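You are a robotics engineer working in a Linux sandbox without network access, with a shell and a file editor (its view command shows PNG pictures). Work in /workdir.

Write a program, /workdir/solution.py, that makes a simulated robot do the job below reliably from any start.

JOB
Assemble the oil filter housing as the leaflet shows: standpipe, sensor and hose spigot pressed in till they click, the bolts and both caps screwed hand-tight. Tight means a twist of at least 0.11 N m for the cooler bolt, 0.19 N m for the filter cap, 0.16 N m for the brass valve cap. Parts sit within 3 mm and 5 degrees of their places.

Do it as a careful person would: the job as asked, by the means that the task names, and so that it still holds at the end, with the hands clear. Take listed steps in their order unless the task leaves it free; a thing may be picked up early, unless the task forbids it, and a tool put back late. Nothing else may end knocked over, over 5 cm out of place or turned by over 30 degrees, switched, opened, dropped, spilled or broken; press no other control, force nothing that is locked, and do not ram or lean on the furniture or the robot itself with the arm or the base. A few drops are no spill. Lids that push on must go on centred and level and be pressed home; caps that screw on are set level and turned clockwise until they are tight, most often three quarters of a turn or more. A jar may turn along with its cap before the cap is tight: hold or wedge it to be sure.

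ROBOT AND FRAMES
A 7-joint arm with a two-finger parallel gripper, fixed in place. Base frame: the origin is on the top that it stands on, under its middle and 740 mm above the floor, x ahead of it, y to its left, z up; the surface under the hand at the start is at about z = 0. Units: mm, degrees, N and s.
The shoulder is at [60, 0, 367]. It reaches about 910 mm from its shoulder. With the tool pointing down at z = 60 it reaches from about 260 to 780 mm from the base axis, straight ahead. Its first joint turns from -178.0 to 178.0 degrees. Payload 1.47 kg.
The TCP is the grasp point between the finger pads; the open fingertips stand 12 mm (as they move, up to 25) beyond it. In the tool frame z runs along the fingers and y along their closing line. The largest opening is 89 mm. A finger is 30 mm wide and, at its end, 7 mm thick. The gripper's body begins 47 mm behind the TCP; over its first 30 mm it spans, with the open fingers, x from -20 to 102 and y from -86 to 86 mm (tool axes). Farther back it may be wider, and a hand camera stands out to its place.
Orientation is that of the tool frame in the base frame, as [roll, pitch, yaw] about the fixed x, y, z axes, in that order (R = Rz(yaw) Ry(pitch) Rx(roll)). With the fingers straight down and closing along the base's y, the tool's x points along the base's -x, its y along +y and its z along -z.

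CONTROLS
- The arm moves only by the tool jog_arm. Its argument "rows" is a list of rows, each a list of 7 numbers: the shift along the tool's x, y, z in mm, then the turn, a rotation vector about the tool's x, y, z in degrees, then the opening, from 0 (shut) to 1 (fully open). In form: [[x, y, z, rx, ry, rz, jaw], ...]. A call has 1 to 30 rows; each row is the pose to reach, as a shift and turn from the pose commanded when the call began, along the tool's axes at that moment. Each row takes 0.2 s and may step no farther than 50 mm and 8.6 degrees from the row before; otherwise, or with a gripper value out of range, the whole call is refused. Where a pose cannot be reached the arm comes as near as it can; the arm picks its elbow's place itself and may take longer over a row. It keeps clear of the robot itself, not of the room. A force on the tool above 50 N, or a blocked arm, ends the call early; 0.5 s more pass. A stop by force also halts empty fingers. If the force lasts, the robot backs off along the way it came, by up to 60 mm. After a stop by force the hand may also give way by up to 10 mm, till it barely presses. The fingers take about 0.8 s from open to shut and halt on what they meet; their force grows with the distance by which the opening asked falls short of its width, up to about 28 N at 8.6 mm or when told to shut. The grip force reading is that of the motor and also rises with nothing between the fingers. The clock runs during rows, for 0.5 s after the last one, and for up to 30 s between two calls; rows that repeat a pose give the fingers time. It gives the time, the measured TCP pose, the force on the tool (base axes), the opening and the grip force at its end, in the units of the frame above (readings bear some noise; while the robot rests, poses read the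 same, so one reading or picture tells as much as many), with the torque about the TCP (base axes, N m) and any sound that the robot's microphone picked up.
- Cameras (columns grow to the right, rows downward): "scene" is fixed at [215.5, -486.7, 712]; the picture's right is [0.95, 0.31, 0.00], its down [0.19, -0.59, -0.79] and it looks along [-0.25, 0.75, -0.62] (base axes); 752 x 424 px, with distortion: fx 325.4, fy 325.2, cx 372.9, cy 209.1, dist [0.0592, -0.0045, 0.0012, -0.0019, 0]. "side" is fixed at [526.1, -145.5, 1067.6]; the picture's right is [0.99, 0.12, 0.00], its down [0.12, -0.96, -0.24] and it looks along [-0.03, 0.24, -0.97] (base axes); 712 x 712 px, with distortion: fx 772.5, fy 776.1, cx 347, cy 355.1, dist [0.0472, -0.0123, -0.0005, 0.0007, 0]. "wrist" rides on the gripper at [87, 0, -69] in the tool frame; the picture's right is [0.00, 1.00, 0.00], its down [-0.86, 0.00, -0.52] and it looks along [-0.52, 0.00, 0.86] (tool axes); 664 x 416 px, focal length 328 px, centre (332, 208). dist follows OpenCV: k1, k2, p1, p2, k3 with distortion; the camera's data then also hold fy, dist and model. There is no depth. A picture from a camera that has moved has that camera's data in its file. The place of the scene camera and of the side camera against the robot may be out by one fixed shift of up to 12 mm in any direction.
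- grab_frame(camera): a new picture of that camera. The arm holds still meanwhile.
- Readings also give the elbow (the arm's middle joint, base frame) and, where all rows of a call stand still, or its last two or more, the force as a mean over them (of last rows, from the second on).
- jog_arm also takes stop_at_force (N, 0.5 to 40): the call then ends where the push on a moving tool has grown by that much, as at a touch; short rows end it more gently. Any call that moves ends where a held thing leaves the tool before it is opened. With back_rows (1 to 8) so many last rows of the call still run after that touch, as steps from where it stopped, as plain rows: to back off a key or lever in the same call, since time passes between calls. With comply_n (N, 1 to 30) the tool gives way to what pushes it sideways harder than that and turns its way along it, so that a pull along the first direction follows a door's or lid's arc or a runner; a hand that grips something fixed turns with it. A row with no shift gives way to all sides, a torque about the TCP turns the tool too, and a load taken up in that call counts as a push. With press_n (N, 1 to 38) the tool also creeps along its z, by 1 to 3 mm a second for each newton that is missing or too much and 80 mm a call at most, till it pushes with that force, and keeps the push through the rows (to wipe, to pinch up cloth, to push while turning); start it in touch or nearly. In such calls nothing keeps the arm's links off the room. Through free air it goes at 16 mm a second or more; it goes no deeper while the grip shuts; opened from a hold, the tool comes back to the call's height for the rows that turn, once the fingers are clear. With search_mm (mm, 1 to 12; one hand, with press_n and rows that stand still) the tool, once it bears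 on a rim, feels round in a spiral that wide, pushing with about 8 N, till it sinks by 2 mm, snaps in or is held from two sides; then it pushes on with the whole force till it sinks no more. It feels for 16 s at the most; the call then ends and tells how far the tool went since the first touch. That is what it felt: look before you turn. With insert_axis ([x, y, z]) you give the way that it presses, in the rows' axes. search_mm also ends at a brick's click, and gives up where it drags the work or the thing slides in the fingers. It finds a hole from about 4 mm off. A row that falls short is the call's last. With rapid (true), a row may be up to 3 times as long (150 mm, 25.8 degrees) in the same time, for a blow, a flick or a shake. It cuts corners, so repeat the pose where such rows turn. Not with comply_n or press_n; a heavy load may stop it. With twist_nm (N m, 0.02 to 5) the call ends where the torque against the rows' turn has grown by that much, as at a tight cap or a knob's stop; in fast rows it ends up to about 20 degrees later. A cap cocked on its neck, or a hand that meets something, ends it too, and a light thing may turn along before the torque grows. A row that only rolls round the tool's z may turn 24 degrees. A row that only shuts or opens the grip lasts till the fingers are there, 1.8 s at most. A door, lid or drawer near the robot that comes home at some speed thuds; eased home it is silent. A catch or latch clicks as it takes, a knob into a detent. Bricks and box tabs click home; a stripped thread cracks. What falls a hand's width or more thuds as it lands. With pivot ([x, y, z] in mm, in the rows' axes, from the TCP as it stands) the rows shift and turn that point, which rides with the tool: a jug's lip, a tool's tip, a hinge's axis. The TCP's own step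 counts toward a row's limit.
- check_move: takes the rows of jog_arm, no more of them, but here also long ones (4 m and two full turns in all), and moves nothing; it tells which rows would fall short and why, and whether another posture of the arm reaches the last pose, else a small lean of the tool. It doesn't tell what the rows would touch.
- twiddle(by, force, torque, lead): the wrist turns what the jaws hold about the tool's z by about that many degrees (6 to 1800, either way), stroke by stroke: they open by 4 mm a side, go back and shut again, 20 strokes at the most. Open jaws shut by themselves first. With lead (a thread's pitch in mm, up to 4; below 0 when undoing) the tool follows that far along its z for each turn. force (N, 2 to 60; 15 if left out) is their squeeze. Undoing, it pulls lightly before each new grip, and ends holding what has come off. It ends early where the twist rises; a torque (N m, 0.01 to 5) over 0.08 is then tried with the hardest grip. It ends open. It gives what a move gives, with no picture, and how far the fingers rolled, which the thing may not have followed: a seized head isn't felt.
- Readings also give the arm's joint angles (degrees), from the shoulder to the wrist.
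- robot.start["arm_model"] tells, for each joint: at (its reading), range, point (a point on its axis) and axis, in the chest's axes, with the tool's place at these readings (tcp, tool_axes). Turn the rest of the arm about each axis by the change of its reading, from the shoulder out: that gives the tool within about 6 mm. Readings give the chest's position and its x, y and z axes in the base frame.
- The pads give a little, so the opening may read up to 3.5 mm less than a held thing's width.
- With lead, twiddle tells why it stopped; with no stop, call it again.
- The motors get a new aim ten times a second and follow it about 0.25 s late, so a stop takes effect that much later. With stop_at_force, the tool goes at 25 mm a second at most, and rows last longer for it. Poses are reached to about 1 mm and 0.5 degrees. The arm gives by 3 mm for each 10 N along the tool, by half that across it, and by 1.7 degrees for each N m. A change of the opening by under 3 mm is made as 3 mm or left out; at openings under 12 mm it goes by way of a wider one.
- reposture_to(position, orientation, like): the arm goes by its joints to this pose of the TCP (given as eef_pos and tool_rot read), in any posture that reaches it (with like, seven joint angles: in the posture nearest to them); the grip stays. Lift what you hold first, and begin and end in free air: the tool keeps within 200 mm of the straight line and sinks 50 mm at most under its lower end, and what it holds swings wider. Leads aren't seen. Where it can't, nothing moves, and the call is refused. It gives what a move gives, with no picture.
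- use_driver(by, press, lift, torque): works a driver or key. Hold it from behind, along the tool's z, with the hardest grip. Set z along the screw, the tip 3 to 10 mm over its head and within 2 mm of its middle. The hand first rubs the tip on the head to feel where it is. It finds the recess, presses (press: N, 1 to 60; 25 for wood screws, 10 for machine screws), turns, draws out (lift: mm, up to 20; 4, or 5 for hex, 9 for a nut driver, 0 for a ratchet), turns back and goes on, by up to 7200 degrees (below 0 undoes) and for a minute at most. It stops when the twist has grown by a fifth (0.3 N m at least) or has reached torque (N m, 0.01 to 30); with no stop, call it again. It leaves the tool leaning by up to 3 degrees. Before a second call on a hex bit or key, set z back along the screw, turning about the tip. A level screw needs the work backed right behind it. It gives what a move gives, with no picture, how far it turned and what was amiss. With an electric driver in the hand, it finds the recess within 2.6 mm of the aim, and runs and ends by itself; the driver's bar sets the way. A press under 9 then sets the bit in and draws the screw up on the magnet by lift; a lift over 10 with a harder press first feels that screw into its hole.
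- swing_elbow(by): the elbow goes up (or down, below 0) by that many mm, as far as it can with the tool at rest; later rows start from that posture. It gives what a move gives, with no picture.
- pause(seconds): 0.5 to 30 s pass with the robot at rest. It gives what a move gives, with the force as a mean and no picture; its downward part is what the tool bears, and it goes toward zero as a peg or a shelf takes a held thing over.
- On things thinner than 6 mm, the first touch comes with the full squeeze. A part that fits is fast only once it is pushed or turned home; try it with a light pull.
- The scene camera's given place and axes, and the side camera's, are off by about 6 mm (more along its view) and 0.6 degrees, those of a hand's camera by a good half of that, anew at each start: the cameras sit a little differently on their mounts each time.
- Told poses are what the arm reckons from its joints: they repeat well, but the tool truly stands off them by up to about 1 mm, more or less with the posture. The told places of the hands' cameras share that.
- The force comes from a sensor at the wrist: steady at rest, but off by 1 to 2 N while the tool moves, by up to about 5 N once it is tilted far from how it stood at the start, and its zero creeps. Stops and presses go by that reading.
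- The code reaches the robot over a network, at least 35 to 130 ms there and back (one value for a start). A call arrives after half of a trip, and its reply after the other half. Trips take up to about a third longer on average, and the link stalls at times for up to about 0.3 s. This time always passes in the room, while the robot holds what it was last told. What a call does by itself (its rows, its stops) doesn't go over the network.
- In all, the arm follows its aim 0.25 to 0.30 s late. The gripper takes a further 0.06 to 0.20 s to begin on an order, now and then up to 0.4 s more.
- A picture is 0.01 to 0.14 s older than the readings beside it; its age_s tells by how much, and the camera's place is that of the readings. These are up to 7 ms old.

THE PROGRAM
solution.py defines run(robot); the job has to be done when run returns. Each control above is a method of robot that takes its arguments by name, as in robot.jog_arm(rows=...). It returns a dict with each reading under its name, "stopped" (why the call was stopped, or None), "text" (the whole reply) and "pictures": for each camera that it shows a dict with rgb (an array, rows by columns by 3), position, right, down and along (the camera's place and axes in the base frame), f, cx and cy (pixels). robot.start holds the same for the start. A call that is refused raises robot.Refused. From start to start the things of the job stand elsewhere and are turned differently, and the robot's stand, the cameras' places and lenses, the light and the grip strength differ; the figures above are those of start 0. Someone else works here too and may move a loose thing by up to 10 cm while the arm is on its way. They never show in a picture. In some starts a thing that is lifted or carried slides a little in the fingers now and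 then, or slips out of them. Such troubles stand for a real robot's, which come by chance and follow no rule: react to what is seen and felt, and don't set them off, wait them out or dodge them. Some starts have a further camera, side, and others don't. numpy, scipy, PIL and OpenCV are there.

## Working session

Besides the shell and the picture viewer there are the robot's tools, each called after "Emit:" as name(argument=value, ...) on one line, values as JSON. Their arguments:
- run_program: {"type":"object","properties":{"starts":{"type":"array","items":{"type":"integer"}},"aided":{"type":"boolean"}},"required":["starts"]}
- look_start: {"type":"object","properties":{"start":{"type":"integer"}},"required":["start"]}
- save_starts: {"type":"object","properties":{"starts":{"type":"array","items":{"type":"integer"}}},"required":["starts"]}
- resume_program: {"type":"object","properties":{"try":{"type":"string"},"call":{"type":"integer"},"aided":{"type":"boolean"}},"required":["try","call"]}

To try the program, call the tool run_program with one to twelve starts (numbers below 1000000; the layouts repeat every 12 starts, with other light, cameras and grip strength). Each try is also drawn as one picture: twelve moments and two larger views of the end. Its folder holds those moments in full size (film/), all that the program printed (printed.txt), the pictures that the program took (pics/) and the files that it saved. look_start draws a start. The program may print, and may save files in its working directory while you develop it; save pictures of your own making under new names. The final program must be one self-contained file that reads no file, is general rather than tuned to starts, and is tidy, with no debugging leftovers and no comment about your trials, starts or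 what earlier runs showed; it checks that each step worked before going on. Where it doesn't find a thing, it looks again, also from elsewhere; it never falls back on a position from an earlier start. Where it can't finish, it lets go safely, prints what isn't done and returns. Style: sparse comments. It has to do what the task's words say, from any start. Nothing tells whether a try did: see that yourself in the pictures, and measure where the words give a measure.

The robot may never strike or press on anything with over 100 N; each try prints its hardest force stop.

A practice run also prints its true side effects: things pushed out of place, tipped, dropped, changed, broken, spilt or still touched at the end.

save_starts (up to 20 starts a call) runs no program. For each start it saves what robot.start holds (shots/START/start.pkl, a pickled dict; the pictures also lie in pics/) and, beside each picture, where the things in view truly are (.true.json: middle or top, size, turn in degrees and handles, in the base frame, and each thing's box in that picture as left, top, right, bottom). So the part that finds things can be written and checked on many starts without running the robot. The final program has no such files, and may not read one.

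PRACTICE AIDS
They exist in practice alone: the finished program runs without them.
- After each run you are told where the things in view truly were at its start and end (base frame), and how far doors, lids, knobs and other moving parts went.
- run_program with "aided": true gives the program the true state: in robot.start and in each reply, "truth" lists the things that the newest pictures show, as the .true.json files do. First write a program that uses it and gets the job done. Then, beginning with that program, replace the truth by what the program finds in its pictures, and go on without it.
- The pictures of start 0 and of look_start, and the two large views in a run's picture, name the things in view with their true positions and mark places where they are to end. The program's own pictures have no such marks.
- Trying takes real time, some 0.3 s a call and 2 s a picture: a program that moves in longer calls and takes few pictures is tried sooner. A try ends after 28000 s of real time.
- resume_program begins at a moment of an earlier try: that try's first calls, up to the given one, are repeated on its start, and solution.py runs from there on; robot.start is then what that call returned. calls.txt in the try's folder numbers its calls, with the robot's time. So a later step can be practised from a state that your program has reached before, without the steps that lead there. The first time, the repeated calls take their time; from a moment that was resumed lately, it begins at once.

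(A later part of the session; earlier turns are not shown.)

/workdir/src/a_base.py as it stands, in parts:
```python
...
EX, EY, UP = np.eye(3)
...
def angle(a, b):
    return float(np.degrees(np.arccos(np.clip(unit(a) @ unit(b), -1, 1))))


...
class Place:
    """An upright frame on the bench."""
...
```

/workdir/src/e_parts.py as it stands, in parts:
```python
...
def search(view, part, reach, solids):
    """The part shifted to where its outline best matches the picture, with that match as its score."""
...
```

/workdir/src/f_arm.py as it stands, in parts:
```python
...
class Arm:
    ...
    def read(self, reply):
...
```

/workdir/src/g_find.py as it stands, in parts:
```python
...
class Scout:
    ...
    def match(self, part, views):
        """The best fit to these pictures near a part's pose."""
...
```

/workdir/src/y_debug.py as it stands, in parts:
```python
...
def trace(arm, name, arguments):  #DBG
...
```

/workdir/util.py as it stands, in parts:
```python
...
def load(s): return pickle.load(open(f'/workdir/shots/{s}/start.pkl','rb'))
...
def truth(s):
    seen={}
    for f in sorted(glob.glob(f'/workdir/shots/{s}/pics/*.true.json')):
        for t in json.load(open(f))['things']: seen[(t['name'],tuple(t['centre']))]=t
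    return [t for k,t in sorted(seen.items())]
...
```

```bash
cd /workdir; awk 'NR%12==1' /tmp/mon.txt | head -30; pkill -f mon.sh; grep -h "END cpu" runs/028*/trace.txt
```

```text
01:29:38 346 n=1 15508 13852  4224  1.08
01:35:39 2638 n=49 255636 249880 246204  4.88
01:41:39 2843 n=49 267660 262080 259704  0.64
01:47:40 2837 n=49 268540 265944 265940  0.46
01:53:40 2896 n=49 276960 269860 266820  0.53
01:59:41 2619 n=45 276764 271696 267848  1.09
02:05:41 1238 n=18 275396 264840 262032  0.97
02:11:42 603 n=5 300928 15924 15508  0.32
02:17:42 600 n=5 283348 15924 15508  0.41
02:23:42 574 n=5 287412 15924 15508  0.29
02:29:43 581 n=5 308912 15936 15508  0.37
02:35:43 559 n=5 290712 15940 15508  0.18
02:41:43 589 n=5 286396 15940 15508  0.57
02:47:43 613 n=5 282372 15940 15508  0.55
02:53:44 598 n=5 284260 15940 15508  0.56
02:59:44 572 n=5 288036 15940 15508  0.39
03:05:44 608 n=5 306308 15940 15508  0.22
03:11:45 581 n=5 285608 15940 15508  0.43
03:17:45 611 n=5 285608 15948 15508  0.60
03:23:45 393 n=1 15508 14736  4232  0.18
03:29:45 325 n=1 15508 13844  4232  0.00
03:35:46 311 n=1 15508 13844  4232  0.00
03:41:46 307 n=1 15508 13844  4232  0.00
03:47:46 304 n=1 15508 13844  4232  0.00
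03:53:47 304 n=1 15508 13844  4232  0.00
## [923] END cpu 83 t 2243.1 pictures 85
## [999] END cpu 93 t 2293.4 pictures 94
## [1123] END cpu 97 t 2559.7 pictures 96
## [4048] END cpu 2111 t 7408.8 pictures 1224
## [1401] END cpu 183 t 2948.3 pictures 169
## [860] END cpu 59 t 2134.6 pictures 75
## [859] END cpu 72 t 2097.1 pictures 74
## [918] END cpu 83 t 2170.1 pictures 81
## [981] END cpu 93 t 2374.6 pictures 78
## [1422] END cpu 168 t 2699.9 pictures 301
## [1108] END cpu 94 t 2535.6 pictures 96
## [872] END cpu 192 t 1492.2 pictures 122
```

```bash
cd /workdir && grep "^##" runs/028_start59/trace.txt | cut -c1-200 | sed -n 18,80p
```

```text
## [30] examined filter 0.79 0.92 [247.47 258.08  36.  ]
## [30] found filter 0.92 2 [247.47 258.08  36.  ] <truth [0.5, -1.1, 0.0] tilt 0>
## [30] found cooler 0.93 2 [209.23 112.31  23.5 ] <truth [-0.2, 0.7, 0.5] tilt 0>
## [36] examined bolt 0.76 0.55 [322.25 275.53  15.75]
## [40] examined bolt 0.72 0.7 [368.69 188.21  16.02]
## [44] examined bolt 0.71 0.32 [203.82 249.39   7.05]
## [44] found filter cap 0.93 2 [ 50.88 308.12  30.64] <truth [1.1, -0.1, 0.4] tilt 94>
## [61] examined bolt 0.63 0.62 [386.79 177.44  17.07]
## [66] examined bolt 0.59 0.31 [ 16.02 345.62   8.11]
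## [70] examined bolt 0.58 0.3 [203.03 277.9    7.06]
## [74] examined bolt 0.57 0.27 [-52.84 330.5    8.17]
## [91] found bolt 0.7 1 [368.69 188.21  16.02] <truth [0.3, -2.2, 1.0] tilt 90>
## [91] PLAN orange seal -1.1 lean 0 to [-32. -20.  41.] 
## [97] confirm orange seal 0.94 [-0.15  0.7   0.  ] 0.0
## [101] shut 17.2 of 21 8.5 [-0.6 -0.2  0.7] at [0.2  0.62 0.22]
## [104] lifted 17.2 [-0.3  0.   0.2]
## [105] TROUBLE orange seal the orange seal slipped out of the fingers
## [108] seat orange seal 0.14 [ 0.43 -0.78  0.  ]
## [108] seat orange seal 0.08 [-0.34 -1.38 -0.  ]
## [108] found orange seal 0.94 1 [502.13 246.59  54.2 ] <truth [-0.1, 0.4, 0.8] tilt 90>
## [113] inspected orange seal 0.96 [0.28 0.04 0.  ] rise 0 <truth [-0.4, 0.4, 0.8] tilt 90>
## [113] PLAN orange seal -1.1 lean 0 to [-32. -20.  41.] 
## [117] confirm orange seal 0.89 [-0.21  0.86  0.  ] 0.0
## [121] shut 17.2 of 21 7.4 [-0.4  0.2  0.5] at [ 0.02  0.7  -0.08]
## [124] lifted 17.2 [0.1 0.3 0.1]
## [130] in hand [-0.6  0.   0.7  1.5] [0.95 0.23] [0.95 0.23] <truth [-0.5, -0.1, 0.1] tilt 0>
## [132] inserted orange seal short 2.2 foot [-31.55 -19.69  43.3 ] [-0.4  0.2  0.3]
## [142] top 2.3
## [146] pinch 13.7
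## [155] bear 49.5:5/1 48.9:8/3 48.6:12/3 47.8:16/6 47.8:17/6 47.8:19/5 47.5:20/6 46.3:20/4 45.2:20/4 
## [159] top 0.1
## [162] FITTED orange seal <truth [-0.2, 0.0, 0.0] tilt 0> t 280.8
## [162] SNATCH orange seal 1.5 width 20.0 36.0 [ 2.02 -0.08 17.79]
## [168] confirm orange seal 0.96 [ 0.17 -0.03  0.  ] 0.5
## [172] shut 16.3 of 20.0 9.2 [-0.5  0.2  0.1] at [-0.21  0.13 -0.39]
## [175] lifted 16.3 [-0.5 -0.1 -0.5]
## [183] put down -0.1 [439.27  23.72  11.41] 99.0
## [188] inspected orange seal 0.96 [-0.24  0.77  0.  ] rise 0 <truth [-0.0, -0.5, 0.5] tilt 90>
## [188] SNATCH orange seal 1.8 width 20.0 36.0 [ 4.02  0.44 17.74]
## [192] confirm orange seal 0.94 [-0.09  0.26  0.  ] 1.1
## [196] shut 16.3 of 20.0 8.6 [-0.4  0.   0.7] at [-0.06 -0.12  0.1 ]
## [199] lifted 16.3 [-0.3  0.2 -0.2]
## [207] put down 0.2 [439.55  24.04  11.72] 99.0
## [212] inspected orange seal 0.95 [ 0.25 -0.15  0.  ] rise 0 <truth [0.2, 0.1, 0.5] tilt 90>
## [212] SNATCH orange seal 1.8 width 20.0 36.0 [ 3.69 -0.35 18.07]
## [216] confirm orange seal 0.94 [-0.06  0.16  0.  ] 0.2
## [220] shut 16.1 of 20.0 10.0 [-0.7  0.   0.4] at [-0.01  0.36 -0.28]
## [223] lifted 16.1 [-0.8 -0.2 -0.1]
## [231] put down -0.1 [439.87  24.16  11.41] 99.0
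## [236] inspected orange seal 0.95 [-0.42  0.34  0.  ] rise 0 <truth [0.5, -0.5, 0.5] tilt 90>
## [236] SNATCH orange seal 1.8 width 20.0 36.0 [ 1.05 -0.92 19.38]
## [240] confirm orange seal 0.94 [ 0.25 -0.1   0.  ] 0.4
## [244] shut 16.3 of 20.0 8.7 [-0.4  0.8  1.5] at [0.18 0.44 0.49]
## [247] lifted 16.3 [-0.3  0.4  0.5]
## [255] put down -0.6 [439.7   24.51  10.91] 99.0
## [260] inspected orange seal 0.95 [-1.63 -0.09  0.01] rise 0 <truth [-0.1, -0.4, 0.5] tilt 90>
## [260] SNATCH orange seal 1.8 width 20.0 36.0 [-2.42 -0.12 17.48]
## [264] confirm orange seal 0.93 [0.22 0.12 0.  ] 1.1
## [268] shut 16.1 of 20.0 10.3 [-0.3  0.6  0.5] at [-0.4  -0.18  0.22]
## [271] lifted 16.1 [-0.5  0.5  0.3]
## [279] put down 0.2 [439.41  24.08  11.69] 99.0
## [284] inspected orange seal 0.95 [ 0.65 -0.27  0.  ] rise 0 <truth [-0.1, 0.2, 0.5] tilt 90>
## [284] SNATCH orange seal 1.9 width 20.0 44.0 [ 4.04 -1.01 16.73]
```

```bash
cd /workdir && grep "^##" runs/028_start51/trace.txt | grep -v "examined\|seat bolt" | cut -c1-190 | awk '/PLAN cooler/{f=1} f' | head -120
```

```text
## [355] PLAN cooler -3.9 lean 0 to [ 0.   0.  43.7] 
## [361] confirm cooler 0.89 [-0.3  -0.02  0.  ] 0.1
## [365] shut 56.8 of 57 27.9 [-1.   0.   0.9] at [ 0.54 -0.1  -0.19]
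## [368] lifted 56.8 [-0.2  0.2 -3.9]
## [376] in hand [ 0.2 -0.1 -0.4  0. ] [0.73 0.67] [0.73 0.67] <truth [-0.1, 0.6, -0.3] tilt 0>
## [378] inserted cooler short 7.3 foot [-0.22  0.03 51.  ] [-0.4  0.2 -3.8]
## [381] TROUBLE cooler the part did not go into its seat
## [389] put down 0.0 [ 257.2  -257.05   24.6 ] 0.3915988048554983
## [391] inspected cooler 0.92 [-0.16  0.2   0.  ] rise 90 <truth [-0.0, 0.8, 0.5] tilt 0>
## [391] PLAN cooler -4.6 lean 0 to [ 0.   0.  43.7] 
## [395] confirm cooler 0.87 [-0.03 -0.3   0.  ] 0.1
## [399] shut 56.8 of 57 27.8 [-1.   1.2  1.8] at [0.3  0.05 0.21]
## [402] lifted 56.8 [-0.4  0.2 -3.7]
## [406] in hand [ 0.5  0.1 -1.9 -1.6] [0.7  0.67] [0.76 0.67] <truth [-0.5, 0.1, -0.2] tilt 0>
## [408] inserted cooler short 7.1 foot [-0.05 -0.08 50.8 ] [-1.   0.4 -2.5]
## [411] TROUBLE cooler the part did not go into its seat
## [419] put down -0.1 [ 257.39 -257.16   24.6 ] 0.3915966488862733
## [421] inspected cooler 0.82 [-0.21 -0.29 -0.  ] rise 90 <truth [-0.2, 0.4, 0.5] tilt 0>
## [421] PLAN cooler -4.6 lean 0 to [ 0.   0.  43.7] 
## [426] confirm cooler 0.87 [0.23 0.04 0.  ] 0.0
## [430] shut 56.8 of 57 27.5 [-0.2 -0.7  1. ] at [0.13 0.33 0.31]
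## [433] lifted 56.8 [-0.4  0.2 -4.2]
## [438] in hand [-0.4 -0.4 -0.8  0. ] [0.53 0.67] [0.73 0.67] <truth [-0.7, 1.4, 0.2] tilt 0>
## [440] inserted cooler short 0.6 foot [ 0.47 -0.03 44.3 ] [-0.2  0.3 -3.2]
## [446] inspected cooler 0.94 [-0.08  0.65  0.  ] rise 90 <truth [-0.1, 0.0, 0.8] tilt 0>
## [446] seated cooler [-0.09  0.67  0.  ] 0.16
## [446] FITTED cooler <truth [-0.1, 0.0, 0.8] tilt 0> t 649.6
## [450] inspected bolt 0.9 [-0.63 -0.4   0.22] rise -1 <truth [-0.3, 0.2, 0.7] tilt 90>
## [456] inspected bolt 0.88 [-0.41  0.23  0.01] rise -1 <truth [-1.1, 0.2, 0.8] tilt 90>
## [462] inspected bolt 0.87 [-0.97 -0.41  0.28] rise -3 <truth [0.3, 1.1, 0.5] tilt 90>
## [462] PLAN bolt 3.8 lean 90 to [ 66. -28.  44.] stage
## [467] confirm bolt 0.88 [0.7  0.35 0.  ] 0.1
## [471] shut 14.7 of 14 28.6 [-0.1  0.3  0.3] at [ 0.35 -0.06  0.55]
## [474] lifted 14.7 [ 0.2 -0.1  0.2]
## [480] in hand [ 0.2 -0.  -0.6 -4.1] [0.66 0.41] [0.67 0.42] <truth [-0.2, -0.0, -0.4] tilt 1>
## [482] inserted bolt short -0.1 foot [ 65.9  -28.71  43.91] [-1.6 -0.7 -0.1]
## [491] confirm bolt 0.89 [ 0.6  -1.25 -0.  ] 0.0
## [495] shut 13.6 of 14 28.1 [-1.1 -0.5  0.3] at [0.32 0.07 0.03]
## [498] undone it has come off its thread and is still held -230.0 [-2.6  0.7  5.3] 13.2 [ -71.2   33.2   45.2  128.3  -43.4   34.7 -163.2]
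## [502] lifted 13.2 [ 0.1  0.3 -0.1]
## [510] in hand [-0.4  0.4 -0.2 -1.1] [0.92 0.39] [0.93 0.38] <truth [-2.2, 1.9, -0.2] tilt 0>
## [512] inserted bolt short 11.2 foot [-66.19  27.84  55.2 ] [0.1 0.3 0.6]
## [513] searched -5.3 [-65.34  27.66  43.7 ] [ 0.7 -0.2  0.8] stopped in row 3: it sank and bears again, or is held from two sides; the commanded pose is now the measured one
## [523] screw grip 14.7 [0.1 0.  0.3] arc 360 [-20.7  13.3  10.8 149.4  -7.9  17.5  17.3]
## [524] twiddle 1080.0 None [426.2 -54.5  86.2] [-0.1  0.7  0.3] [-0.11, 0.01, 0.01] 22.4 165.5
## [525] twiddle 1080.0 None [426.4 -54.5  81.9] [ 0.1  0.4 -0.1] [-0.07, 0.01, 0.0] 22.9 162.7
## [526] twiddle 21.0 the twist at the wrist rose to the torque asked for [426.1 -54.1  81.9] [ 0.   0.1 -0.2] [-0.02, 0.01, 0.0] 20.0 34.3
## [530] top 0.8
## [533] FITTED bolt <truth [-0.3, 0.2, 0.0] tilt 0> t 928.0
## [533] SNATCH bolt 2.2 width 16.0 32.0 [ 5.69 -0.05 18.91]
## [537] confirm bolt 0.88 [ 0.04 -0.07 -0.  ] 0.1
## [541] shut 16.7 of 16.0 27.9 [0.  0.3 0. ] at [ 0.45 -0.33  0.26]
## [544] lifted 16.7 [-0.2  0.1 -0.2]
## [553] put down 0.4 [ 325.11 -325.18    9.63] 4.688204493538824
## [559] inspected bolt 0.91 [-3.56 -0.4  -0.07] rise 1 <truth [-0.5, 0.6, -0.1] tilt 90>
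## [559] PLAN bolt 4.3 lean 83 to [66. 28. 44.] 
## [564] confirm bolt 0.92 [ 0.01  0.65 -0.  ] 1.3
## [568] shut 13.2 of 14 27.6 [-0.1  0.1 -0.1] at [-0.33  0.18 -0.46]
## [571] lifted 13.2 [-0.1 -0.3 -0.2]
## [578] in hand [-0.2  0.  -1.2 -2.8] [0.63 0.36] [0.79 0.35] <truth [-0.6, -1.0, -0.8] tilt 2>
## [580] inserted bolt short 11.8 foot [66.38 27.72 55.73] [-0.5 -0.6  0.1]
## [581] searched -7.4 [78.76 26.37 41.58] [ 0.  -1.1  0.3] stopped in row 3: it sank and bears again, or is held from two sides; the commanded pose is now the measured one
## [592] screw grip 0.0 [-0.1  0.   0.1] arc 360 [-15.4  26.9  -2.2 125.5   1.9  27.6  -9. ]
## [596] TROUBLE bolt the part did not screw down
## [602] screw grip 0.0 [-0.2  0.   0.2] arc 360 [-12.1  27.   -5.4 125.5   5.   27.8 -11.2]
## [606] TROUBLE bolt the part did not screw down
## [610] confirm bolt 0.56 [5.92 2.11 0.  ] 0.0
## [614] shut 0.0 of 14 22.8 [-0.1  0.1  0.1] at [-0.19 -0.1   0.13]
## [618] TROUBLE bolt the fingers did not close on the part
## [635] found bolt 0.73 2 [ 525.7  -187.16   15.2 ] <truth [-3.7, -0.8, -3.2] tilt 110>
## [635] SNATCH bolt 2.2 width 31.0 47.0 [-1.67  0.8  18.63]
## [639] confirm bolt 0.87 [ 0.48  0.62 -0.  ] 0.7
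## [643] shut 29.9 of 31.0 28.2 [0.1 0.1 0.8] at [ 0.42 -0.08  0.04]
## [646] lifted 29.9 [-0.3 -0.1 -0.3]
## [655] put down 0.1 [ 325.36 -325.05    9.58] 4.684189269461989
## [660] inspected bolt 0.89 [ 0.86 -1.76  1.57] rise -10 <truth [-0.2, 0.8, -0.8] tilt 102>
## [660] SNATCH bolt 2.1 width 31.0 47.0 [-2.26  0.87 16.83]
## [665] confirm bolt 0.9 [-0.34 -0.59 -0.  ] 2.2
## [669] shut 30.8 of 31.0 28.1 [ 0.  -0.5  0.7] at [ 0.09 -0.26 -0.01]
## [672] lifted 30.8 [-0.3 -0.3  0. ]
## [680] put down 0.7 [ 325.2  -325.32   10.85] 4.684676089845994
## [685] inspected bolt 0.89 [-0.13 -0.08  1.49] rise -10 <truth [-0.1, 0.4, -0.7] tilt 101>
## [685] SNATCH bolt 2.2 width 31.0 47.0 [-2.05 -0.72 17.59]
## [690] confirm bolt 0.89 [-0.45 -0.3  -0.  ] 2.3
## [694] shut 30.8 of 31.0 28.1 [0.  0.2 1.1] at [-0.06  0.01 -0.4 ]
## [697] lifted 30.8 [ 0.2 -0.2  0. ]
## [705] put down 0.4 [ 324.76 -324.6    10.47] 4.685461650804112
## [710] inspected bolt 0.9 [0.15 0.84 1.62] rise -11 <truth [0.1, 0.8, -0.8] tilt 102>
## [710] SNATCH bolt 2.3 width 31.0 47.0 [-2.86  0.21 19.49]
## [715] confirm bolt 0.9 [-0.92 -0.26 -0.  ] 2.8
## [719] shut 30.8 of 31.0 27.3 [-0.2  0.   0.7] at [ 0.21 -0.31  0.32]
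## [722] lifted 30.8 [-0.2  0.1  0.2]
## [730] put down -0.1 [ 325.24 -325.46   10.1 ] 4.684753247069363
## [735] inspected bolt 0.91 [-0.03  0.16  1.74] rise -11 <truth [-0.2, 0.3, -0.9] tilt 101>
## [735] SNATCH bolt 2.5 width 16.0 32.0 [-2.18  0.46 20.75]
## [739] confirm bolt 0.97 [ 0.39 -0.26 -0.  ] 0.1
## [743] shut 16.7 of 16.0 27.8 [0.2 0.2 0.5] at [-0.55  0.3   0.24]
## [746] lifted 16.7 [0.2 0.  0.2]
## [754] put down 0.1 [ 324.93 -324.94   10.41] 4.68438468229069
## [759] inspected bolt 0.9 [-0.11 -0.2   1.58] rise -10 <truth [0.2, 0.1, -0.8] tilt 102>
## [759] SNATCH bolt 2.2 width 31.0 47.0 [-1.33  0.14 17.47]
## [763] confirm bolt 0.91 [ 0.25  0.09 -0.  ] 0.1
## [767] shut 30.8 of 31.0 27.8 [0.6 0.  0.7] at [ 0.12 -0.16 -0.05]
## [770] lifted 30.8 [0.7 0.2 0.8]
## [778] put down 0.1 [ 325.12 -324.91   10.26] 4.684252565262903
## [782] inspected bolt 0.89 [-0.23  0.25  1.44] rise -10 <truth [-0.9, 0.7, -0.6] tilt 101>
## [782] SNATCH bolt 2.3 width 16.0 32.0 [ 0.52  0.51 18.33]
## [786] confirm bolt 0.93 [-0.16  0.03 -0.  ] 0.4
## [790] shut 16.7 of 16.0 27.8 [0.3 0.  0.7] at [-0.    0.39  0.24]
## [793] lifted 16.7 [0.3 0.4 0.3]
## [801] put down -0.1 [ 325.05 -325.17    9.92] 4.683861136910197
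## [806] inspected bolt 0.89 [-0.1   0.37  1.43] rise -10 <truth [0.1, 0.8, -0.6] tilt 102>
## [806] SNATCH bolt 2.3 width 16.0 32.0 [ 3.2   0.31 20.48]
## [810] confirm bolt 0.95 [ 0.15 -0.26 -0.  ] 0.2
## [814] shut 16.7 of 16.0 27.9 [0.5 0.4 0.5] at [0.28 0.05 0.54]
## [817] lifted 16.7 [0.5 0.4 0.2]
## [825] put down 0.1 [ 325.03 -325.16   10.13] 4.684038720835587
## [829] inspected bolt 0.93 [-3.32 -1.95  0.5 ] rise -6 <truth [-0.7, 1.1, 0.3] tilt 96>
## [829] SNATCH bolt 2.4 width 31.0 47.0 [-0.6   0.09 19.5 ]
## [833] confirm bolt 0.87 [-0.19  0.07 -0.  ] 0.8
```

```bash
cd /workdir && grep "^##" runs/028_start57/trace.txt | grep -v "seat sensor" | cut -c1-190 | awk '/inspected sensor/{f=1} f' | head -40; grep -n "inspected sensor" runs/028_start57/trace.txt | head -3
```

```text
## [571] inspected sensor 0.86 [ 0.22 -0.28 -0.  ] rise -7 <truth [-0.7, 0.1, -0.2] tilt 96>
## [571] SNATCH sensor 3.9 width 44.0 60.0 [-7.13 -2.52 18.56]
## [575] confirm sensor 0.85 [-0.07  0.21 -0.  ] 1.0
## [579] shut 0.0 of 44.0 22.6 [-2.2  0.2  1.2] at [ 0.16 -0.39  0.4 ]
## [583] TROUBLE sensor the fingers did not close on the part
## [589] examined sensor 0.87 0.88 [890.35 300.57  11.25]
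## [589] found sensor 0.88 2 [890.35 300.57  11.25] <truth [-0.4, 0.4, -0.3] tilt 96>
## [589] TROUBLE sensor the part is out of the hand's reach
## [591] found sensor 0.9 1 [890.55 301.25  11.25] <truth [-0.5, -0.2, -0.3] tilt 96>
## [596] inspected sensor 0.85 [-0.11 -0.97 -0.  ] rise -7 <truth [-0.4, 0.7, -0.3] tilt 96>
## [596] TROUBLE sensor the part is out of the hand's reach
## [740] TROUBLE sensor no sensor was found
## [859] TROUBLE sensor no sensor was found
## [996] TROUBLE sensor no sensor was found
## [1143] TROUBLE sensor no sensor was found
## [1284] TROUBLE sensor no sensor was found
## [1420] TROUBLE sensor no sensor was found
## [1422] END cpu 168 t 2699.9 pictures 301
722:## [571] inspected sensor 0.86 [ 0.22 -0.28 -0.  ] rise -7 <truth [-0.7, 0.1, -0.2] tilt 96>
756:## [596] inspected sensor 0.85 [-0.11 -0.97 -0.  ] rise -7 <truth [-0.4, 0.7, -0.3] tilt 96>
```

```bash
cd /workdir && for s in 48 49 50 51 52 53 54 55 56 57 58; do echo "$s: $(grep -h "inserted\|searched" runs/028_start$s/trace.txt | awk '/inserted/{k=$4; if($5!="short"){k=$4 substr($5,1,1); v=$7} else v=$6; printf "%s:%s ", substr(k,1,3) substr(k,length(k)), v} /searched/{printf "(S%s) ", $4}')"; done
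```

```text
48: oras:1.8 oras:2.2 gres:2.1 gres:2.0 coor:0.3 bolt:0.5 bolt:0.6 bolt:-0.1 bolt:-0.6 bolt:0.0 senr:-0.2 spit:0.0 stae:4.0 (S-0.6) pisn:5.0 sprg:8.6 (S-6.4) brac:4.3 filr:0.2 filc:0.4 
49: oras:1.7 oras:1.0 gres:0.8 gres:1.5 coor:0.7 bolt:10.9 (S-5.7) bolt:0.3 bolt:-0.6 bolt:-0.1 senr:0.5 spit:0.4 stae:0.9 pisn:1.3 sprg:8.1 (S-5.5) brac:4.2 filr:3.1 filc:0.4 
50: oras:2.0 oras:2.2 gres:1.3 gres:1.8 coor:5.8 bolt:10.1 (S-2.2) bolt:0.8 bolt:0.1 bolt:0.3 bolt:0.1 senr:0.2 spit:0.2 stae:-0.4 pisn:1.4 sprg:5.3 (S0.7) brac:33.2 (S-0.4) filr:0.4 filc:0.0 
51: oras:1.3 oras:1.5 gres:0.8 gres:1.8 coor:7.3 coor:7.1 coor:0.6 bolt:-0.1 bolt:11.2 (S-5.3) bolt:11.8 (S-7.4) bolt:0.0 bolt:-0.3 
52: oras:1.3 oras:1.8 gres:1.5 gres:1.8 coor:0.7 bolt:1.6 bolt:11.6 (S-5.1) bolt:0.8 bolt:0.7 bolt:0.9 senr:1.4 spit:1.2 stae:1.4 pisn:1.7 sprg:0.1 brac:4.9 filr:-0.1 filc:1.8 
53: oras:1.5 oras:2.1 gres:1.6 gres:0.5 coor:0.4 bolt:0.5 bolt:0.5 bolt:-0.6 bolt:0.2 bolt:-0.1 senr:11.0 (S-5.4) spit:0.5 stae:8.0 (S1.6) pisn:1.3 sprg:0.7 brac:4.3 filr:0.6 filc:-0.1 
54: oras:2.8 oras:1.4 gres:2.4 gres:1.8 coor:0.3 bolt:11.0 (S-5.8) bolt:0.8 bolt:0.2 bolt:-0.2 bolt:0.3 senr:0.9 spit:0.4 stae:0.8 pisn:0.7 sprg:0.6 brac:4.4 filr:0.3 filc:-0.4 
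55: oras:1.7 oras:1.7 gres:1.5 gres:1.2 coor:4.8 bolt:-0.0 bolt:11.3 (S-5.1) bolt:0.5 bolt:0.4 bolt:-0.0 senr:0.4 spit:-0.1 stae:-0.1 pisn:0.7 sprg:7.6 (S-7.5) brac:5.2 filr:0.1 filc:0.3 
56: oras:1.0 oras:1.9 gres:2.3 gres:1.0 coor:23.0 coor:0.4 bolt:-0.7 bolt:0.4 bolt:0.0 bolt:-0.2 bolt:-0.1 senr:-0.1 spit:0.5 stae:0.1 pisn:1.8 sprg:8.0 (S-5.3) brac:4.7 filr:0.4 filc:0.4 
57: oras:1.9 oras:1.9 gres:1.7 gres:1.8 coor:0.1 bolt:-0.4 bolt:0.3 bolt:-0.2 bolt:0.2 bolt:-0.1 
58: oras:0.5 oras:1.4 gres:1.5 gres:1.3 coor:0.6 bolt:-0.5 bolt:0.6 bolt:0.2 bolt:0.4 bolt:-0.4 senr:0.4 spit:-0.1 stae:-0.0 pisn:0.8 sprg:0.3 brac:4.3 filr:0.4 filc:0.6 
```

```bash
cd /workdir && cat > t_ins.py <<'EOF'
import re,sys,glob,pickle
exec(open('/workdir/dev.py').read())
for run in sorted(glob.glob(f'runs/{sys.argv[1]}*')):
    L=open(run+'/trace.txt').read().split('\n')
    V={}
    with open(run+'/views.pkl','rb') as f:
        try:
            while True:
                e=pickle.load(f); e.pop('picture'); V[e['call']]=e
                if e['call']>1500: break
        except EOFError: pass
    for i,l in enumerate(L):
        m=re.match(r'## \[(\d+)\] in hand (\[.*?\]) (\[.*?\]) (\[.*?\]) <truth (\[.*?\]) tilt (\d+)',l)
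        if m and int(m[1])-1 in V:
            e=V[int(m[1])-1]
            if e['load'][0]!=sys.argv[2]: continue
            nx=[x for x in L[i+1:i+12] if 'inserted' in x or 'searched' in x]
            off=e['R'].T@np.array(eval(m[5]))
            H=Place(*e['places'][0])
            feet=[np.array([float(v) for v in re.findall(r'\[(.*?)\]',x)[1].split()]) for x in nx]
            s='' if len(feet)<2 else (e['R'].T@H.R@((feet[1]-feet[0])*(1,1,0))).round(1)
            print(run[-2:],m[1],'tool tilt',round(angle(e['R'][:,2],-UP)),'truth(tool)',off.round(1),'tilt',m[6],'fit',m[2],m[3],m[4],'short',re.search(r'short (\S+)',nx[0])[1] if nx else '',s)
EOF
python3 t_ins.py 028 bolt
```

```text
48 296 tool tilt 90 truth(tool) [1.2 0.6 0.5] tilt 3 fit [-1.   0.3 -0.4 -0.7] [0.91 0.41] [0.97 0.41] short 0.5 
48 327 tool tilt 0 truth(tool) [-1.8 -0.5  0.8] tilt 0 fit [ 0.2 -0.1  0.2  0.5] [0.73 0.38] [0.74 0.38] short 0.6 
48 366 tool tilt 90 truth(tool) [ 0.3 -0.6  0.7] tilt 0 fit [-1.1 -0.   0.5  1.5] [0.89 0.43] [0.97 0.43] short -0.1 
48 407 tool tilt 90 truth(tool) [-0.1 -0.3  0.7] tilt 1 fit [-1.2  0.2 -0.2  3.1] [0.84 0.41] [0.98 0.38] short -0.6 
48 448 tool tilt 90 truth(tool) [ 1.1 -0.5  1. ] tilt 1 fit [-1.3  0.1  0.2  3.4] [0.83 0.41] [0.92 0.39] short 0.0 
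49 294 tool tilt 90 truth(tool) [-0.6  0.2 -0.1] tilt 3 fit [-1.6 -0.  -1.1 -0.1] [0.64 0.39] [0.94 0.41] short 10.9 [-0.  -0.1  0.8]
49 337 tool tilt 83 truth(tool) [-1.   0.1 -0. ] tilt 1 fit [-0.9  0.1 -1.1  0.7] [0.58 0.39] [0.85 0.4 ] short 0.3 
49 424 tool tilt 83 truth(tool) [-0.4  0.4 -1. ] tilt 2 fit [-0.2  0.2 -0.6 -3.4] [0.52 0.38] [0.71 0.38] short -0.6 
49 613 tool tilt 83 truth(tool) [ 0.4 -0.1  0.1] tilt 5 fit [-0.5 -0.  -0.7  1.8] [0.68 0.39] [0.78 0.37] short -0.1 
50 365 tool tilt 90 truth(tool) [ 0.1 -0.7 -0.3] tilt 5 fit [-0.3 -0.2 -0.   3.8] [0.73 0.41] [0.79 0.39] short 10.1 [ 0.  -0.3  1.6]
50 397 tool tilt 0 truth(tool) [ 0.9 -0.1  0.7] tilt 0 fit [ 0.2 -0.1  0.  -0.9] [0.93 0.38] [0.93 0.38] short 0.8 
50 438 tool tilt 90 truth(tool) [-1.1 -0.3 -0.4] tilt 1 fit [-1.  -0.3 -1.3  1.3] [0.64 0.42] [0.91 0.42] short 0.1 
50 483 tool tilt 90 truth(tool) [-0.5  0.4 -0.3] tilt 0 fit [-0.9 -0.  -1.2  0.6] [0.61 0.41] [0.87 0.39] short 0.3 
50 551 tool tilt 90 truth(tool) [-0.8  0.5  0.1] tilt 1 fit [-0.9  0.1 -1.   0.2] [0.67 0.41] [0.9  0.42] short 0.1 
51 480 tool tilt 90 truth(tool) [-0.4 -0.2 -0.1] tilt 1 fit [ 0.2 -0.  -0.6 -4.1] [0.66 0.41] [0.67 0.42] short -0.1 
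51 510 tool tilt 0 truth(tool) [-2.9  0.2  0.2] tilt 0 fit [-0.4  0.4 -0.2 -1.1] [0.92 0.39] [0.93 0.38] short 11.2 [ 0.8  0.2 -0. ]
51 578 tool tilt 83 truth(tool) [-0.9 -0.6 -0.9] tilt 2 fit [-0.2  0.  -1.2 -2.8] [0.63 0.36] [0.79 0.35] short 11.8 [-1.2  7.8 -9.6]
51 870 tool tilt 83 truth(tool) [-0.4 -0.6  0.6] tilt 4 fit [-0.9 -0.1 -0.5  1.7] [0.64 0.38] [0.87 0.37] short 0.0 
51 939 tool tilt 90 truth(tool) [-0.4 -0.3  0.1] tilt 0 fit [-0.8 -0.  -1.   1.2] [0.67 0.38] [0.93 0.36] short -0.3 
52 390 tool tilt 90 truth(tool) [-1.5 -0.  -1.6] tilt 3 fit [-0.9  0.4 -0.6  4.3] [0.81 0.41] [0.98 0.38] short 1.6 
52 421 tool tilt 0 truth(tool) [-0.   0.4  0.9] tilt 1 fit [-0.5 -0.3 -0.2 -1.6] [0.75 0.38] [0.91 0.38] short 11.6 [ 1.5  0.4 -0. ]
52 705 tool tilt 83 truth(tool) [-1.4 -0.6 -1.6] tilt 2 fit [-0.7  0.2 -0.6  0.3] [0.72 0.31] [0.8  0.34] short 0.8 
52 775 tool tilt 90 truth(tool) [-0.7 -0.2 -2.1] tilt 1 fit [-0.9 -0.1 -0.8  2.8] [0.79 0.41] [0.96 0.39] short 0.7 
52 979 tool tilt 83 truth(tool) [-0.8 -0.4 -1. ] tilt 1 fit [-0.5  0.4 -0.1  2.6] [0.86 0.36] [0.97 0.35] short 0.9 
53 295 tool tilt 83 truth(tool) [-0.7  0.3 -0.7] tilt 4 fit [-0.2  0.5 -0.2 -1.5] [0.5  0.34] [0.66 0.35] short 0.5 
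53 324 tool tilt 0 truth(tool) [-0.6  0.1  1. ] tilt 0 fit [ 0.1  0.2  0.3 -2. ] [0.82 0.42] [0.95 0.43] short 0.5 
53 363 tool tilt 83 truth(tool) [-0.2  0.6 -0.3] tilt 1 fit [-1.4  0.3 -0.8  0.9] [0.69 0.4 ] [0.98 0.37] short -0.6 
53 409 tool tilt 83 truth(tool) [ 0.  -0.   0.1] tilt 0 fit [-1.3  0.1 -0.6  0.7] [0.64 0.4 ] [0.87 0.37] short 0.2 
53 477 tool tilt 90 truth(tool) [-0.4  0.7 -0.6] tilt 1 fit [-0.4  0.5 -0.8  0.2] [0.71 0.39] [0.9  0.39] short -0.1 
54 303 tool tilt 83 truth(tool) [ 0.2  0.  -0.5] tilt 5 fit [-1.6  0.4 -1.2 -2.2] [0.69 0.39] [0.95 0.42] short 11.0 [0.2 0.1 1.7]
54 332 tool tilt 0 truth(tool) [-0.1  0.1  0.9] tilt 0 fit [ 1.   0.4  0.4 -0.4] [0.68 0.41] [0.78 0.41] short 0.8 
54 374 tool tilt 83 truth(tool) [-0.8  0.1 -0.6] tilt 2 fit [-1.5 -0.  -1.6  0.1] [0.63 0.42] [0.95 0.42] short 0.2 
54 416 tool tilt 83 truth(tool) [-0.6 -0.4  0.1] tilt 1 fit [-0.8  0.  -0.8  0.9] [0.67 0.43] [0.84 0.42] short -0.2 
54 481 tool tilt 90 truth(tool) [ 0.4 -0.  -1. ] tilt 1 fit [-1.2  0.1 -1.   2.3] [0.77 0.41] [0.97 0.41] short 0.3 
55 311 tool tilt 90 truth(tool) [-0.8 -0.  -0.6] tilt 3 fit [-1.3  0.3 -1.5  0.1] [0.69 0.41] [0.99 0.42] short -0.0 
55 342 tool tilt 0 truth(tool) [-1.7 -0.8  0.3] tilt 0 fit [-0.5 -0.1 -0.1 -2. ] [0.84 0.41] [0.92 0.41] short 11.3 [ 0.4 -0.3 -0. ]
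55 382 tool tilt 83 truth(tool) [0.6 0.2 0.4] tilt 2 fit [-0.7  0.2 -0.9 -0.5] [0.76 0.36] [0.95 0.35] short 0.5 
55 447 tool tilt 83 truth(tool) [-0.3  0.6 -0.5] tilt 1 fit [-1.2  0.3 -0.8  0.5] [0.65 0.36] [0.89 0.36] short 0.4 
55 514 tool tilt 83 truth(tool) [-0.3  0.4  0.5] tilt 4 fit [-0.2  0.1 -0.8  2.3] [0.74 0.39] [0.86 0.37] short -0.0 
56 365 tool tilt 83 truth(tool) [-0.5  0.1 -1.2] tilt 3 fit [-1.5 -0.2 -0.7  3.1] [0.6  0.39] [0.82 0.4 ] short -0.7 
56 394 tool tilt 0 truth(tool) [-1.6 -0.1  0.2] tilt 1 fit [-1.  -0.2  0.5 -2. ] [0.81 0.45] [0.86 0.43] short 0.4 
56 435 tool tilt 90 truth(tool) [-0.  -0.6 -0.2] tilt 1 fit [-0.5 -0.2 -0.7 -2.6] [0.57 0.41] [0.71 0.42] short 0.0 
56 482 tool tilt 90 truth(tool) [ 0.1 -0.3 -1.3] tilt 1 fit [-0.7 -0.1 -1.1 -3. ] [0.63 0.41] [0.81 0.42] short -0.2 
56 550 tool tilt 83 truth(tool) [ 0.4 -0.1  0.1] tilt 1 fit [-0.6  0.  -0.6  0.2] [0.64 0.33] [0.7  0.36] short -0.1 
57 342 tool tilt 83 truth(tool) [-0.3 -0.3  0.5] tilt 2 fit [-1.1  0.1 -0.5 -1.5] [0.7 0.4] [0.85 0.42] short -0.4 
57 371 tool tilt 0 truth(tool) [-1.5 -0.5  0. ] tilt 0 fit [-0.  -0.  -0.1 -1. ] [0.85 0.39] [0.9  0.38] short 0.3 
57 411 tool tilt 90 truth(tool) [-0.1 -0.3  0.1] tilt 1 fit [-0.5  0.1 -0.8  2.1] [0.83 0.42] [0.89 0.38] short -0.2 
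57 477 tool tilt 83 truth(tool) [-0.6 -0.  -0.9] tilt 1 fit [-0.4  0.4 -0.9 -0.1] [0.75 0.4 ] [0.88 0.39] short 0.2 
57 544 tool tilt 83 truth(tool) [ 0.3  0.1 -0.1] tilt 1 fit [-1.   0.2 -0.7  1.8] [0.69 0.33] [0.79 0.31] short -0.1 
58 283 tool tilt 83 truth(tool) [-0.1  0.  -0.9] tilt 1 fit [-0.9  0.1 -0.3  1. ] [0.85 0.39] [0.97 0.37] short -0.5 
58 314 tool tilt 0 truth(tool) [0.4 0.1 0.8] tilt 0 fit [ 0.5 -0.   0.1 -0.2] [0.77 0.39] [0.79 0.39] short 0.6 
58 358 tool tilt 83 truth(tool) [-0.3  0.4 -0.1] tilt 2 fit [-1.2 -0.4 -0.5  0.1] [0.76 0.39] [0.98 0.37] short 0.2 
58 406 tool tilt 90 truth(tool) [ 0.1 -0.3 -0.6] tilt 3 fit [-1.1 -0.2 -0.5  3.8] [0.82 0.41] [0.98 0.39] short 0.4 
58 675 tool tilt 83 truth(tool) [-0.4 -0.3 -1. ] tilt 2 fit [-1.  -0.5 -1.1  2. ] [0.64 0.34] [0.86 0.34] short -0.4 
```

```bash
cd /workdir && grep "^##" runs/028_start50/trace.txt | cut -c1-260 | awk '/inspected standpipe/{f=1} f' | head -62
```

```text
## [697] inspected standpipe 0.95 [ 0.9   0.4  -0.02] rise -4 <truth [0.2, 0.8, 0.1] tilt 95>
## [697] SNATCH standpipe 3.2 width 85.0 88.8 [-0.58  0.4   8.1 ]
## [703] confirm standpipe 0.96 [-0.51 -0.28  0.01] 0.4
## [707] shut 84.3 of 85.0 28.4 [1.2 0.1 0.4] at [ 0.49 -0.42  0.24]
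## [710] lifted 84.3 [ 1.  -0.1  0.3]
## [718] put down 0.3 [346.42 350.33  14.  ] 3.5451281057663833
## [723] inspected standpipe 0.94 [-0.03 -1.94 -0.01] rise -4 <truth [0.6, 0.6, 0.1] tilt 95>
## [723] PLAN standpipe 3.5 lean 76 to [-145.     0.    35.2] 
## [727] confirm standpipe 0.93 [0.39 0.96 0.01] 0.0
## [731] shut 19.5 of 20.2 27.9 [ 1.4 -0.5  0.3] at [-0.25  0.12 -0.14]
## [734] lifted 19.5 [ 0.9 -1.2 -0.4]
## [740] in hand [-0.4  0.1 -0.8 -0.6] [0.84 0.2 ] [0.95 0.2 ] <truth [-0.4, 0.2, -0.1] tilt 0>
## [743] inserted standpipe short -0.4 foot [-145.26   -0.32   34.85] [ 1.3 -4.3 -0.2]
## [755] top 1.1
## [779] bear 119.2:3/1 119.2:6/1 119.1:8/1 119.2:10/1 119.1:12/1 118.9:14/1 119.0:15/1 119.0:16/1 119.1:19/2 119.1:20/2 119.1:22/3 119.1:23/3 119.1:24/3 119.1:27/4 119.1:28/4 119.0:29/4 119.0:30/4 119.0:32/4 119.1:33/5 119.0:35/5 118.9:36/5 118.9:38/6 118.8:3
## [782] TROUBLE standpipe the part did not go home
## [786] inspected standpipe 0.81 [ 0.67  0.1  -0.  ] rise 90 <truth [-0.0, 0.2, -1.2] tilt 0>
## [792] top 0.1
## [816] bear 118.1:4/1 118.1:7/3 118.1:10/5 118.0:13/6 118.0:14/5 118.0:15/6 118.0:16/4 118.0:19/6 118.0:19/4 118.0:20/5 118.0:22/6 118.0:24/4 118.0:25/5 118.0:26/5 118.0:27/4 118.0:29/5 118.0:30/6 118.0:32/5 118.0:33/6 118.0:34/6 118.0:35/5 118.0:36/5 118.0:
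## [819] TROUBLE standpipe the part did not go home
## [823] inspected standpipe 0.82 [ 0.07 -0.04 -0.  ] rise 90 <truth [-0.1, 0.2, -1.2] tilt 0>
## [829] top 0.0
## [853] bear 118.0:4/1 117.9:7/3 117.9:10/6 117.9:12/5 117.9:14/6 117.9:15/5 117.8:16/6 117.8:18/5 117.8:20/6 117.8:21/7 117.8:21/4 117.8:23/5 117.8:24/4 117.8:26/5 117.9:27/4 117.9:28/4 117.9:31/6 117.9:32/5 117.9:33/5 117.9:35/6 117.9:35/5 117.9:38/6 117.9:
## [856] TROUBLE standpipe the part did not go home
## [860] inspected standpipe 0.82 [ 0.07 -0.87 -0.  ] rise 90 <truth [-0.2, 1.1, -1.2] tilt 0>
## [866] top -0.1
## [890] bear 117.9:4/1 117.9:7/3 117.8:10/4 117.8:12/4 117.8:14/5 117.9:14/5 117.9:16/4 117.9:18/5 117.9:19/6 117.9:20/3 117.9:21/4 117.9:23/5 117.9:24/4 117.9:26/5 117.9:28/6 117.9:28/6 117.9:29/5 117.9:32/6 117.9:32/5 117.9:34/6 117.9:35/6 117.8:36/5 117.8:
## [893] TROUBLE standpipe the part did not go home
## [897] inspected standpipe 0.81 [-0.1   1.02 -0.  ] rise 90 <truth [-0.1, 0.1, -1.2] tilt 0>
## [903] top 0.0
## [927] bear 118.0:3/1 117.9:6/2 117.9:9/4 117.9:13/6 117.9:14/5 117.9:14/4 117.9:16/4 117.9:19/6 117.9:20/5 117.9:20/5 117.9:22/6 117.9:24/5 117.9:25/5 117.9:26/5 117.9:28/6 117.9:28/3 117.9:29/4 117.9:32/5 117.9:33/4 117.7:34/5 117.7:35/4 117.7:38/6 117.8:3
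## [930] FITTED standpipe <truth [-0.1, 0.1, 0.0] tilt 0> t 2066.6
## [930] PLAN piston -2.1 lean 0 to [-89. -68.  44.] 
## [935] confirm piston 0.95 [ 0.45 -0.11  0.  ] 0.0
## [939] shut 13.9 of 14 27.8 [ 1.  -0.3  0.1] at [-0.12 -0.08  0.53]
## [942] lifted 13.9 [ 1.3 -0.3 -0.7]
## [947] in hand [-1.2 -0.1 -0.4 -3.6] [0.82 0.3 ] [0.83 0.3 ] <truth [0.0, 1.1, 0.4] tilt 0>
## [949] inserted piston short 1.4 foot [-89.74 -68.04  48.1 ] [ 0.5 -0.5  2.7]
## [959] top 3.9
## [969] bear 75.7:3/1 75.2:5/1 73.6:5/1 73.3:9/1 73.2:11/3 73.1:14/4 72.9:16/5 72.7:17/5 72.6:18/5 72.4:20/6 
## [972] FITTED piston <truth [0.6, 0.3, 0.0] tilt 2> t 2127.1
## [972] PLAN spring -2.5 lean 0 to [-89. -68.  64.] 
## [978] confirm spring 0.71 [-0.8   0.09 -0.  ] 0.0
## [982] shut 12.7 of 13 16.0 [ 1.1 -0.4  0.2] at [-0.16  0.36  0.65]
## [985] lifted 12.7 [ 1.  -0.4 -0.3]
## [991] in hand [ 0.9 -0.2  0.6  0.6] [0.2  0.19] [0.43 0.19] <truth [0.3, -1.1, -4.7] tilt 0>
## [993] inserted spring short 5.3 foot [-89.24 -68.54  69.3 ] [ 0.9 -0.4  0.5]
## [994] searched 0.7 [-88.43 -66.93  64.7 ] [5.4 7.7 4.8] None
## [1000] inspected spring 0.79 [-1.23 -2.14  0.  ] rise 90 <truth [0.9, -0.6, 0.5] tilt 5>
## [1000] seated spring [-1.23 -2.14  0.  ] 0
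## [1000] TROUBLE spring the part sits askew
## [1002] inspected spring 0.78 [ 0.19 -0.14  0.  ] rise 90 <truth [0.7, -0.5, 0.5] tilt 5>
## [1002] seated spring [ 0.19 -0.14  0.  ] 0
## [1002] FITTED spring <truth [0.7, -0.5, 0.5] tilt 5> t 2185.7
## [1002] PLAN brass cap -3.6 lean 24 to [-89. -68.  50.] 
## [1007] confirm brass cap 0.61 [-1.23  0.07  0.  ] 0.0
## [1011] shut 26.0 of 26 28.0 [ 1.2 -0.2  3.4] at [-0.17  0.    0.3 ]
## [1014] lifted 26.0 [ 1.1 -0.8 -1.2]
## [1019] in hand [ 0.9 -0.5  0.2  0.8] [0.33 0.43] [0.56 0.44] <truth [0.4, 1.3, -0.4] tilt 1>
## [1021] inserted brass cap short 33.2 foot [-89.43 -68.1   83.2 ] [ 1.2 -1.2  0.4]
## [1022] searched -0.4 [-91.33 -64.83  54.57] [ 1.3 -1.2 -0.1] stopped in row 3: it sank and bears again, or is held from two sides; the commanded pose is now the measured one
## [1033] screw grip 26.0 [ 2.1 -1.2  0. ] arc 360 [ 14.6  43.6   3.6  94.8  -3.7  41.8 -20.1]
```

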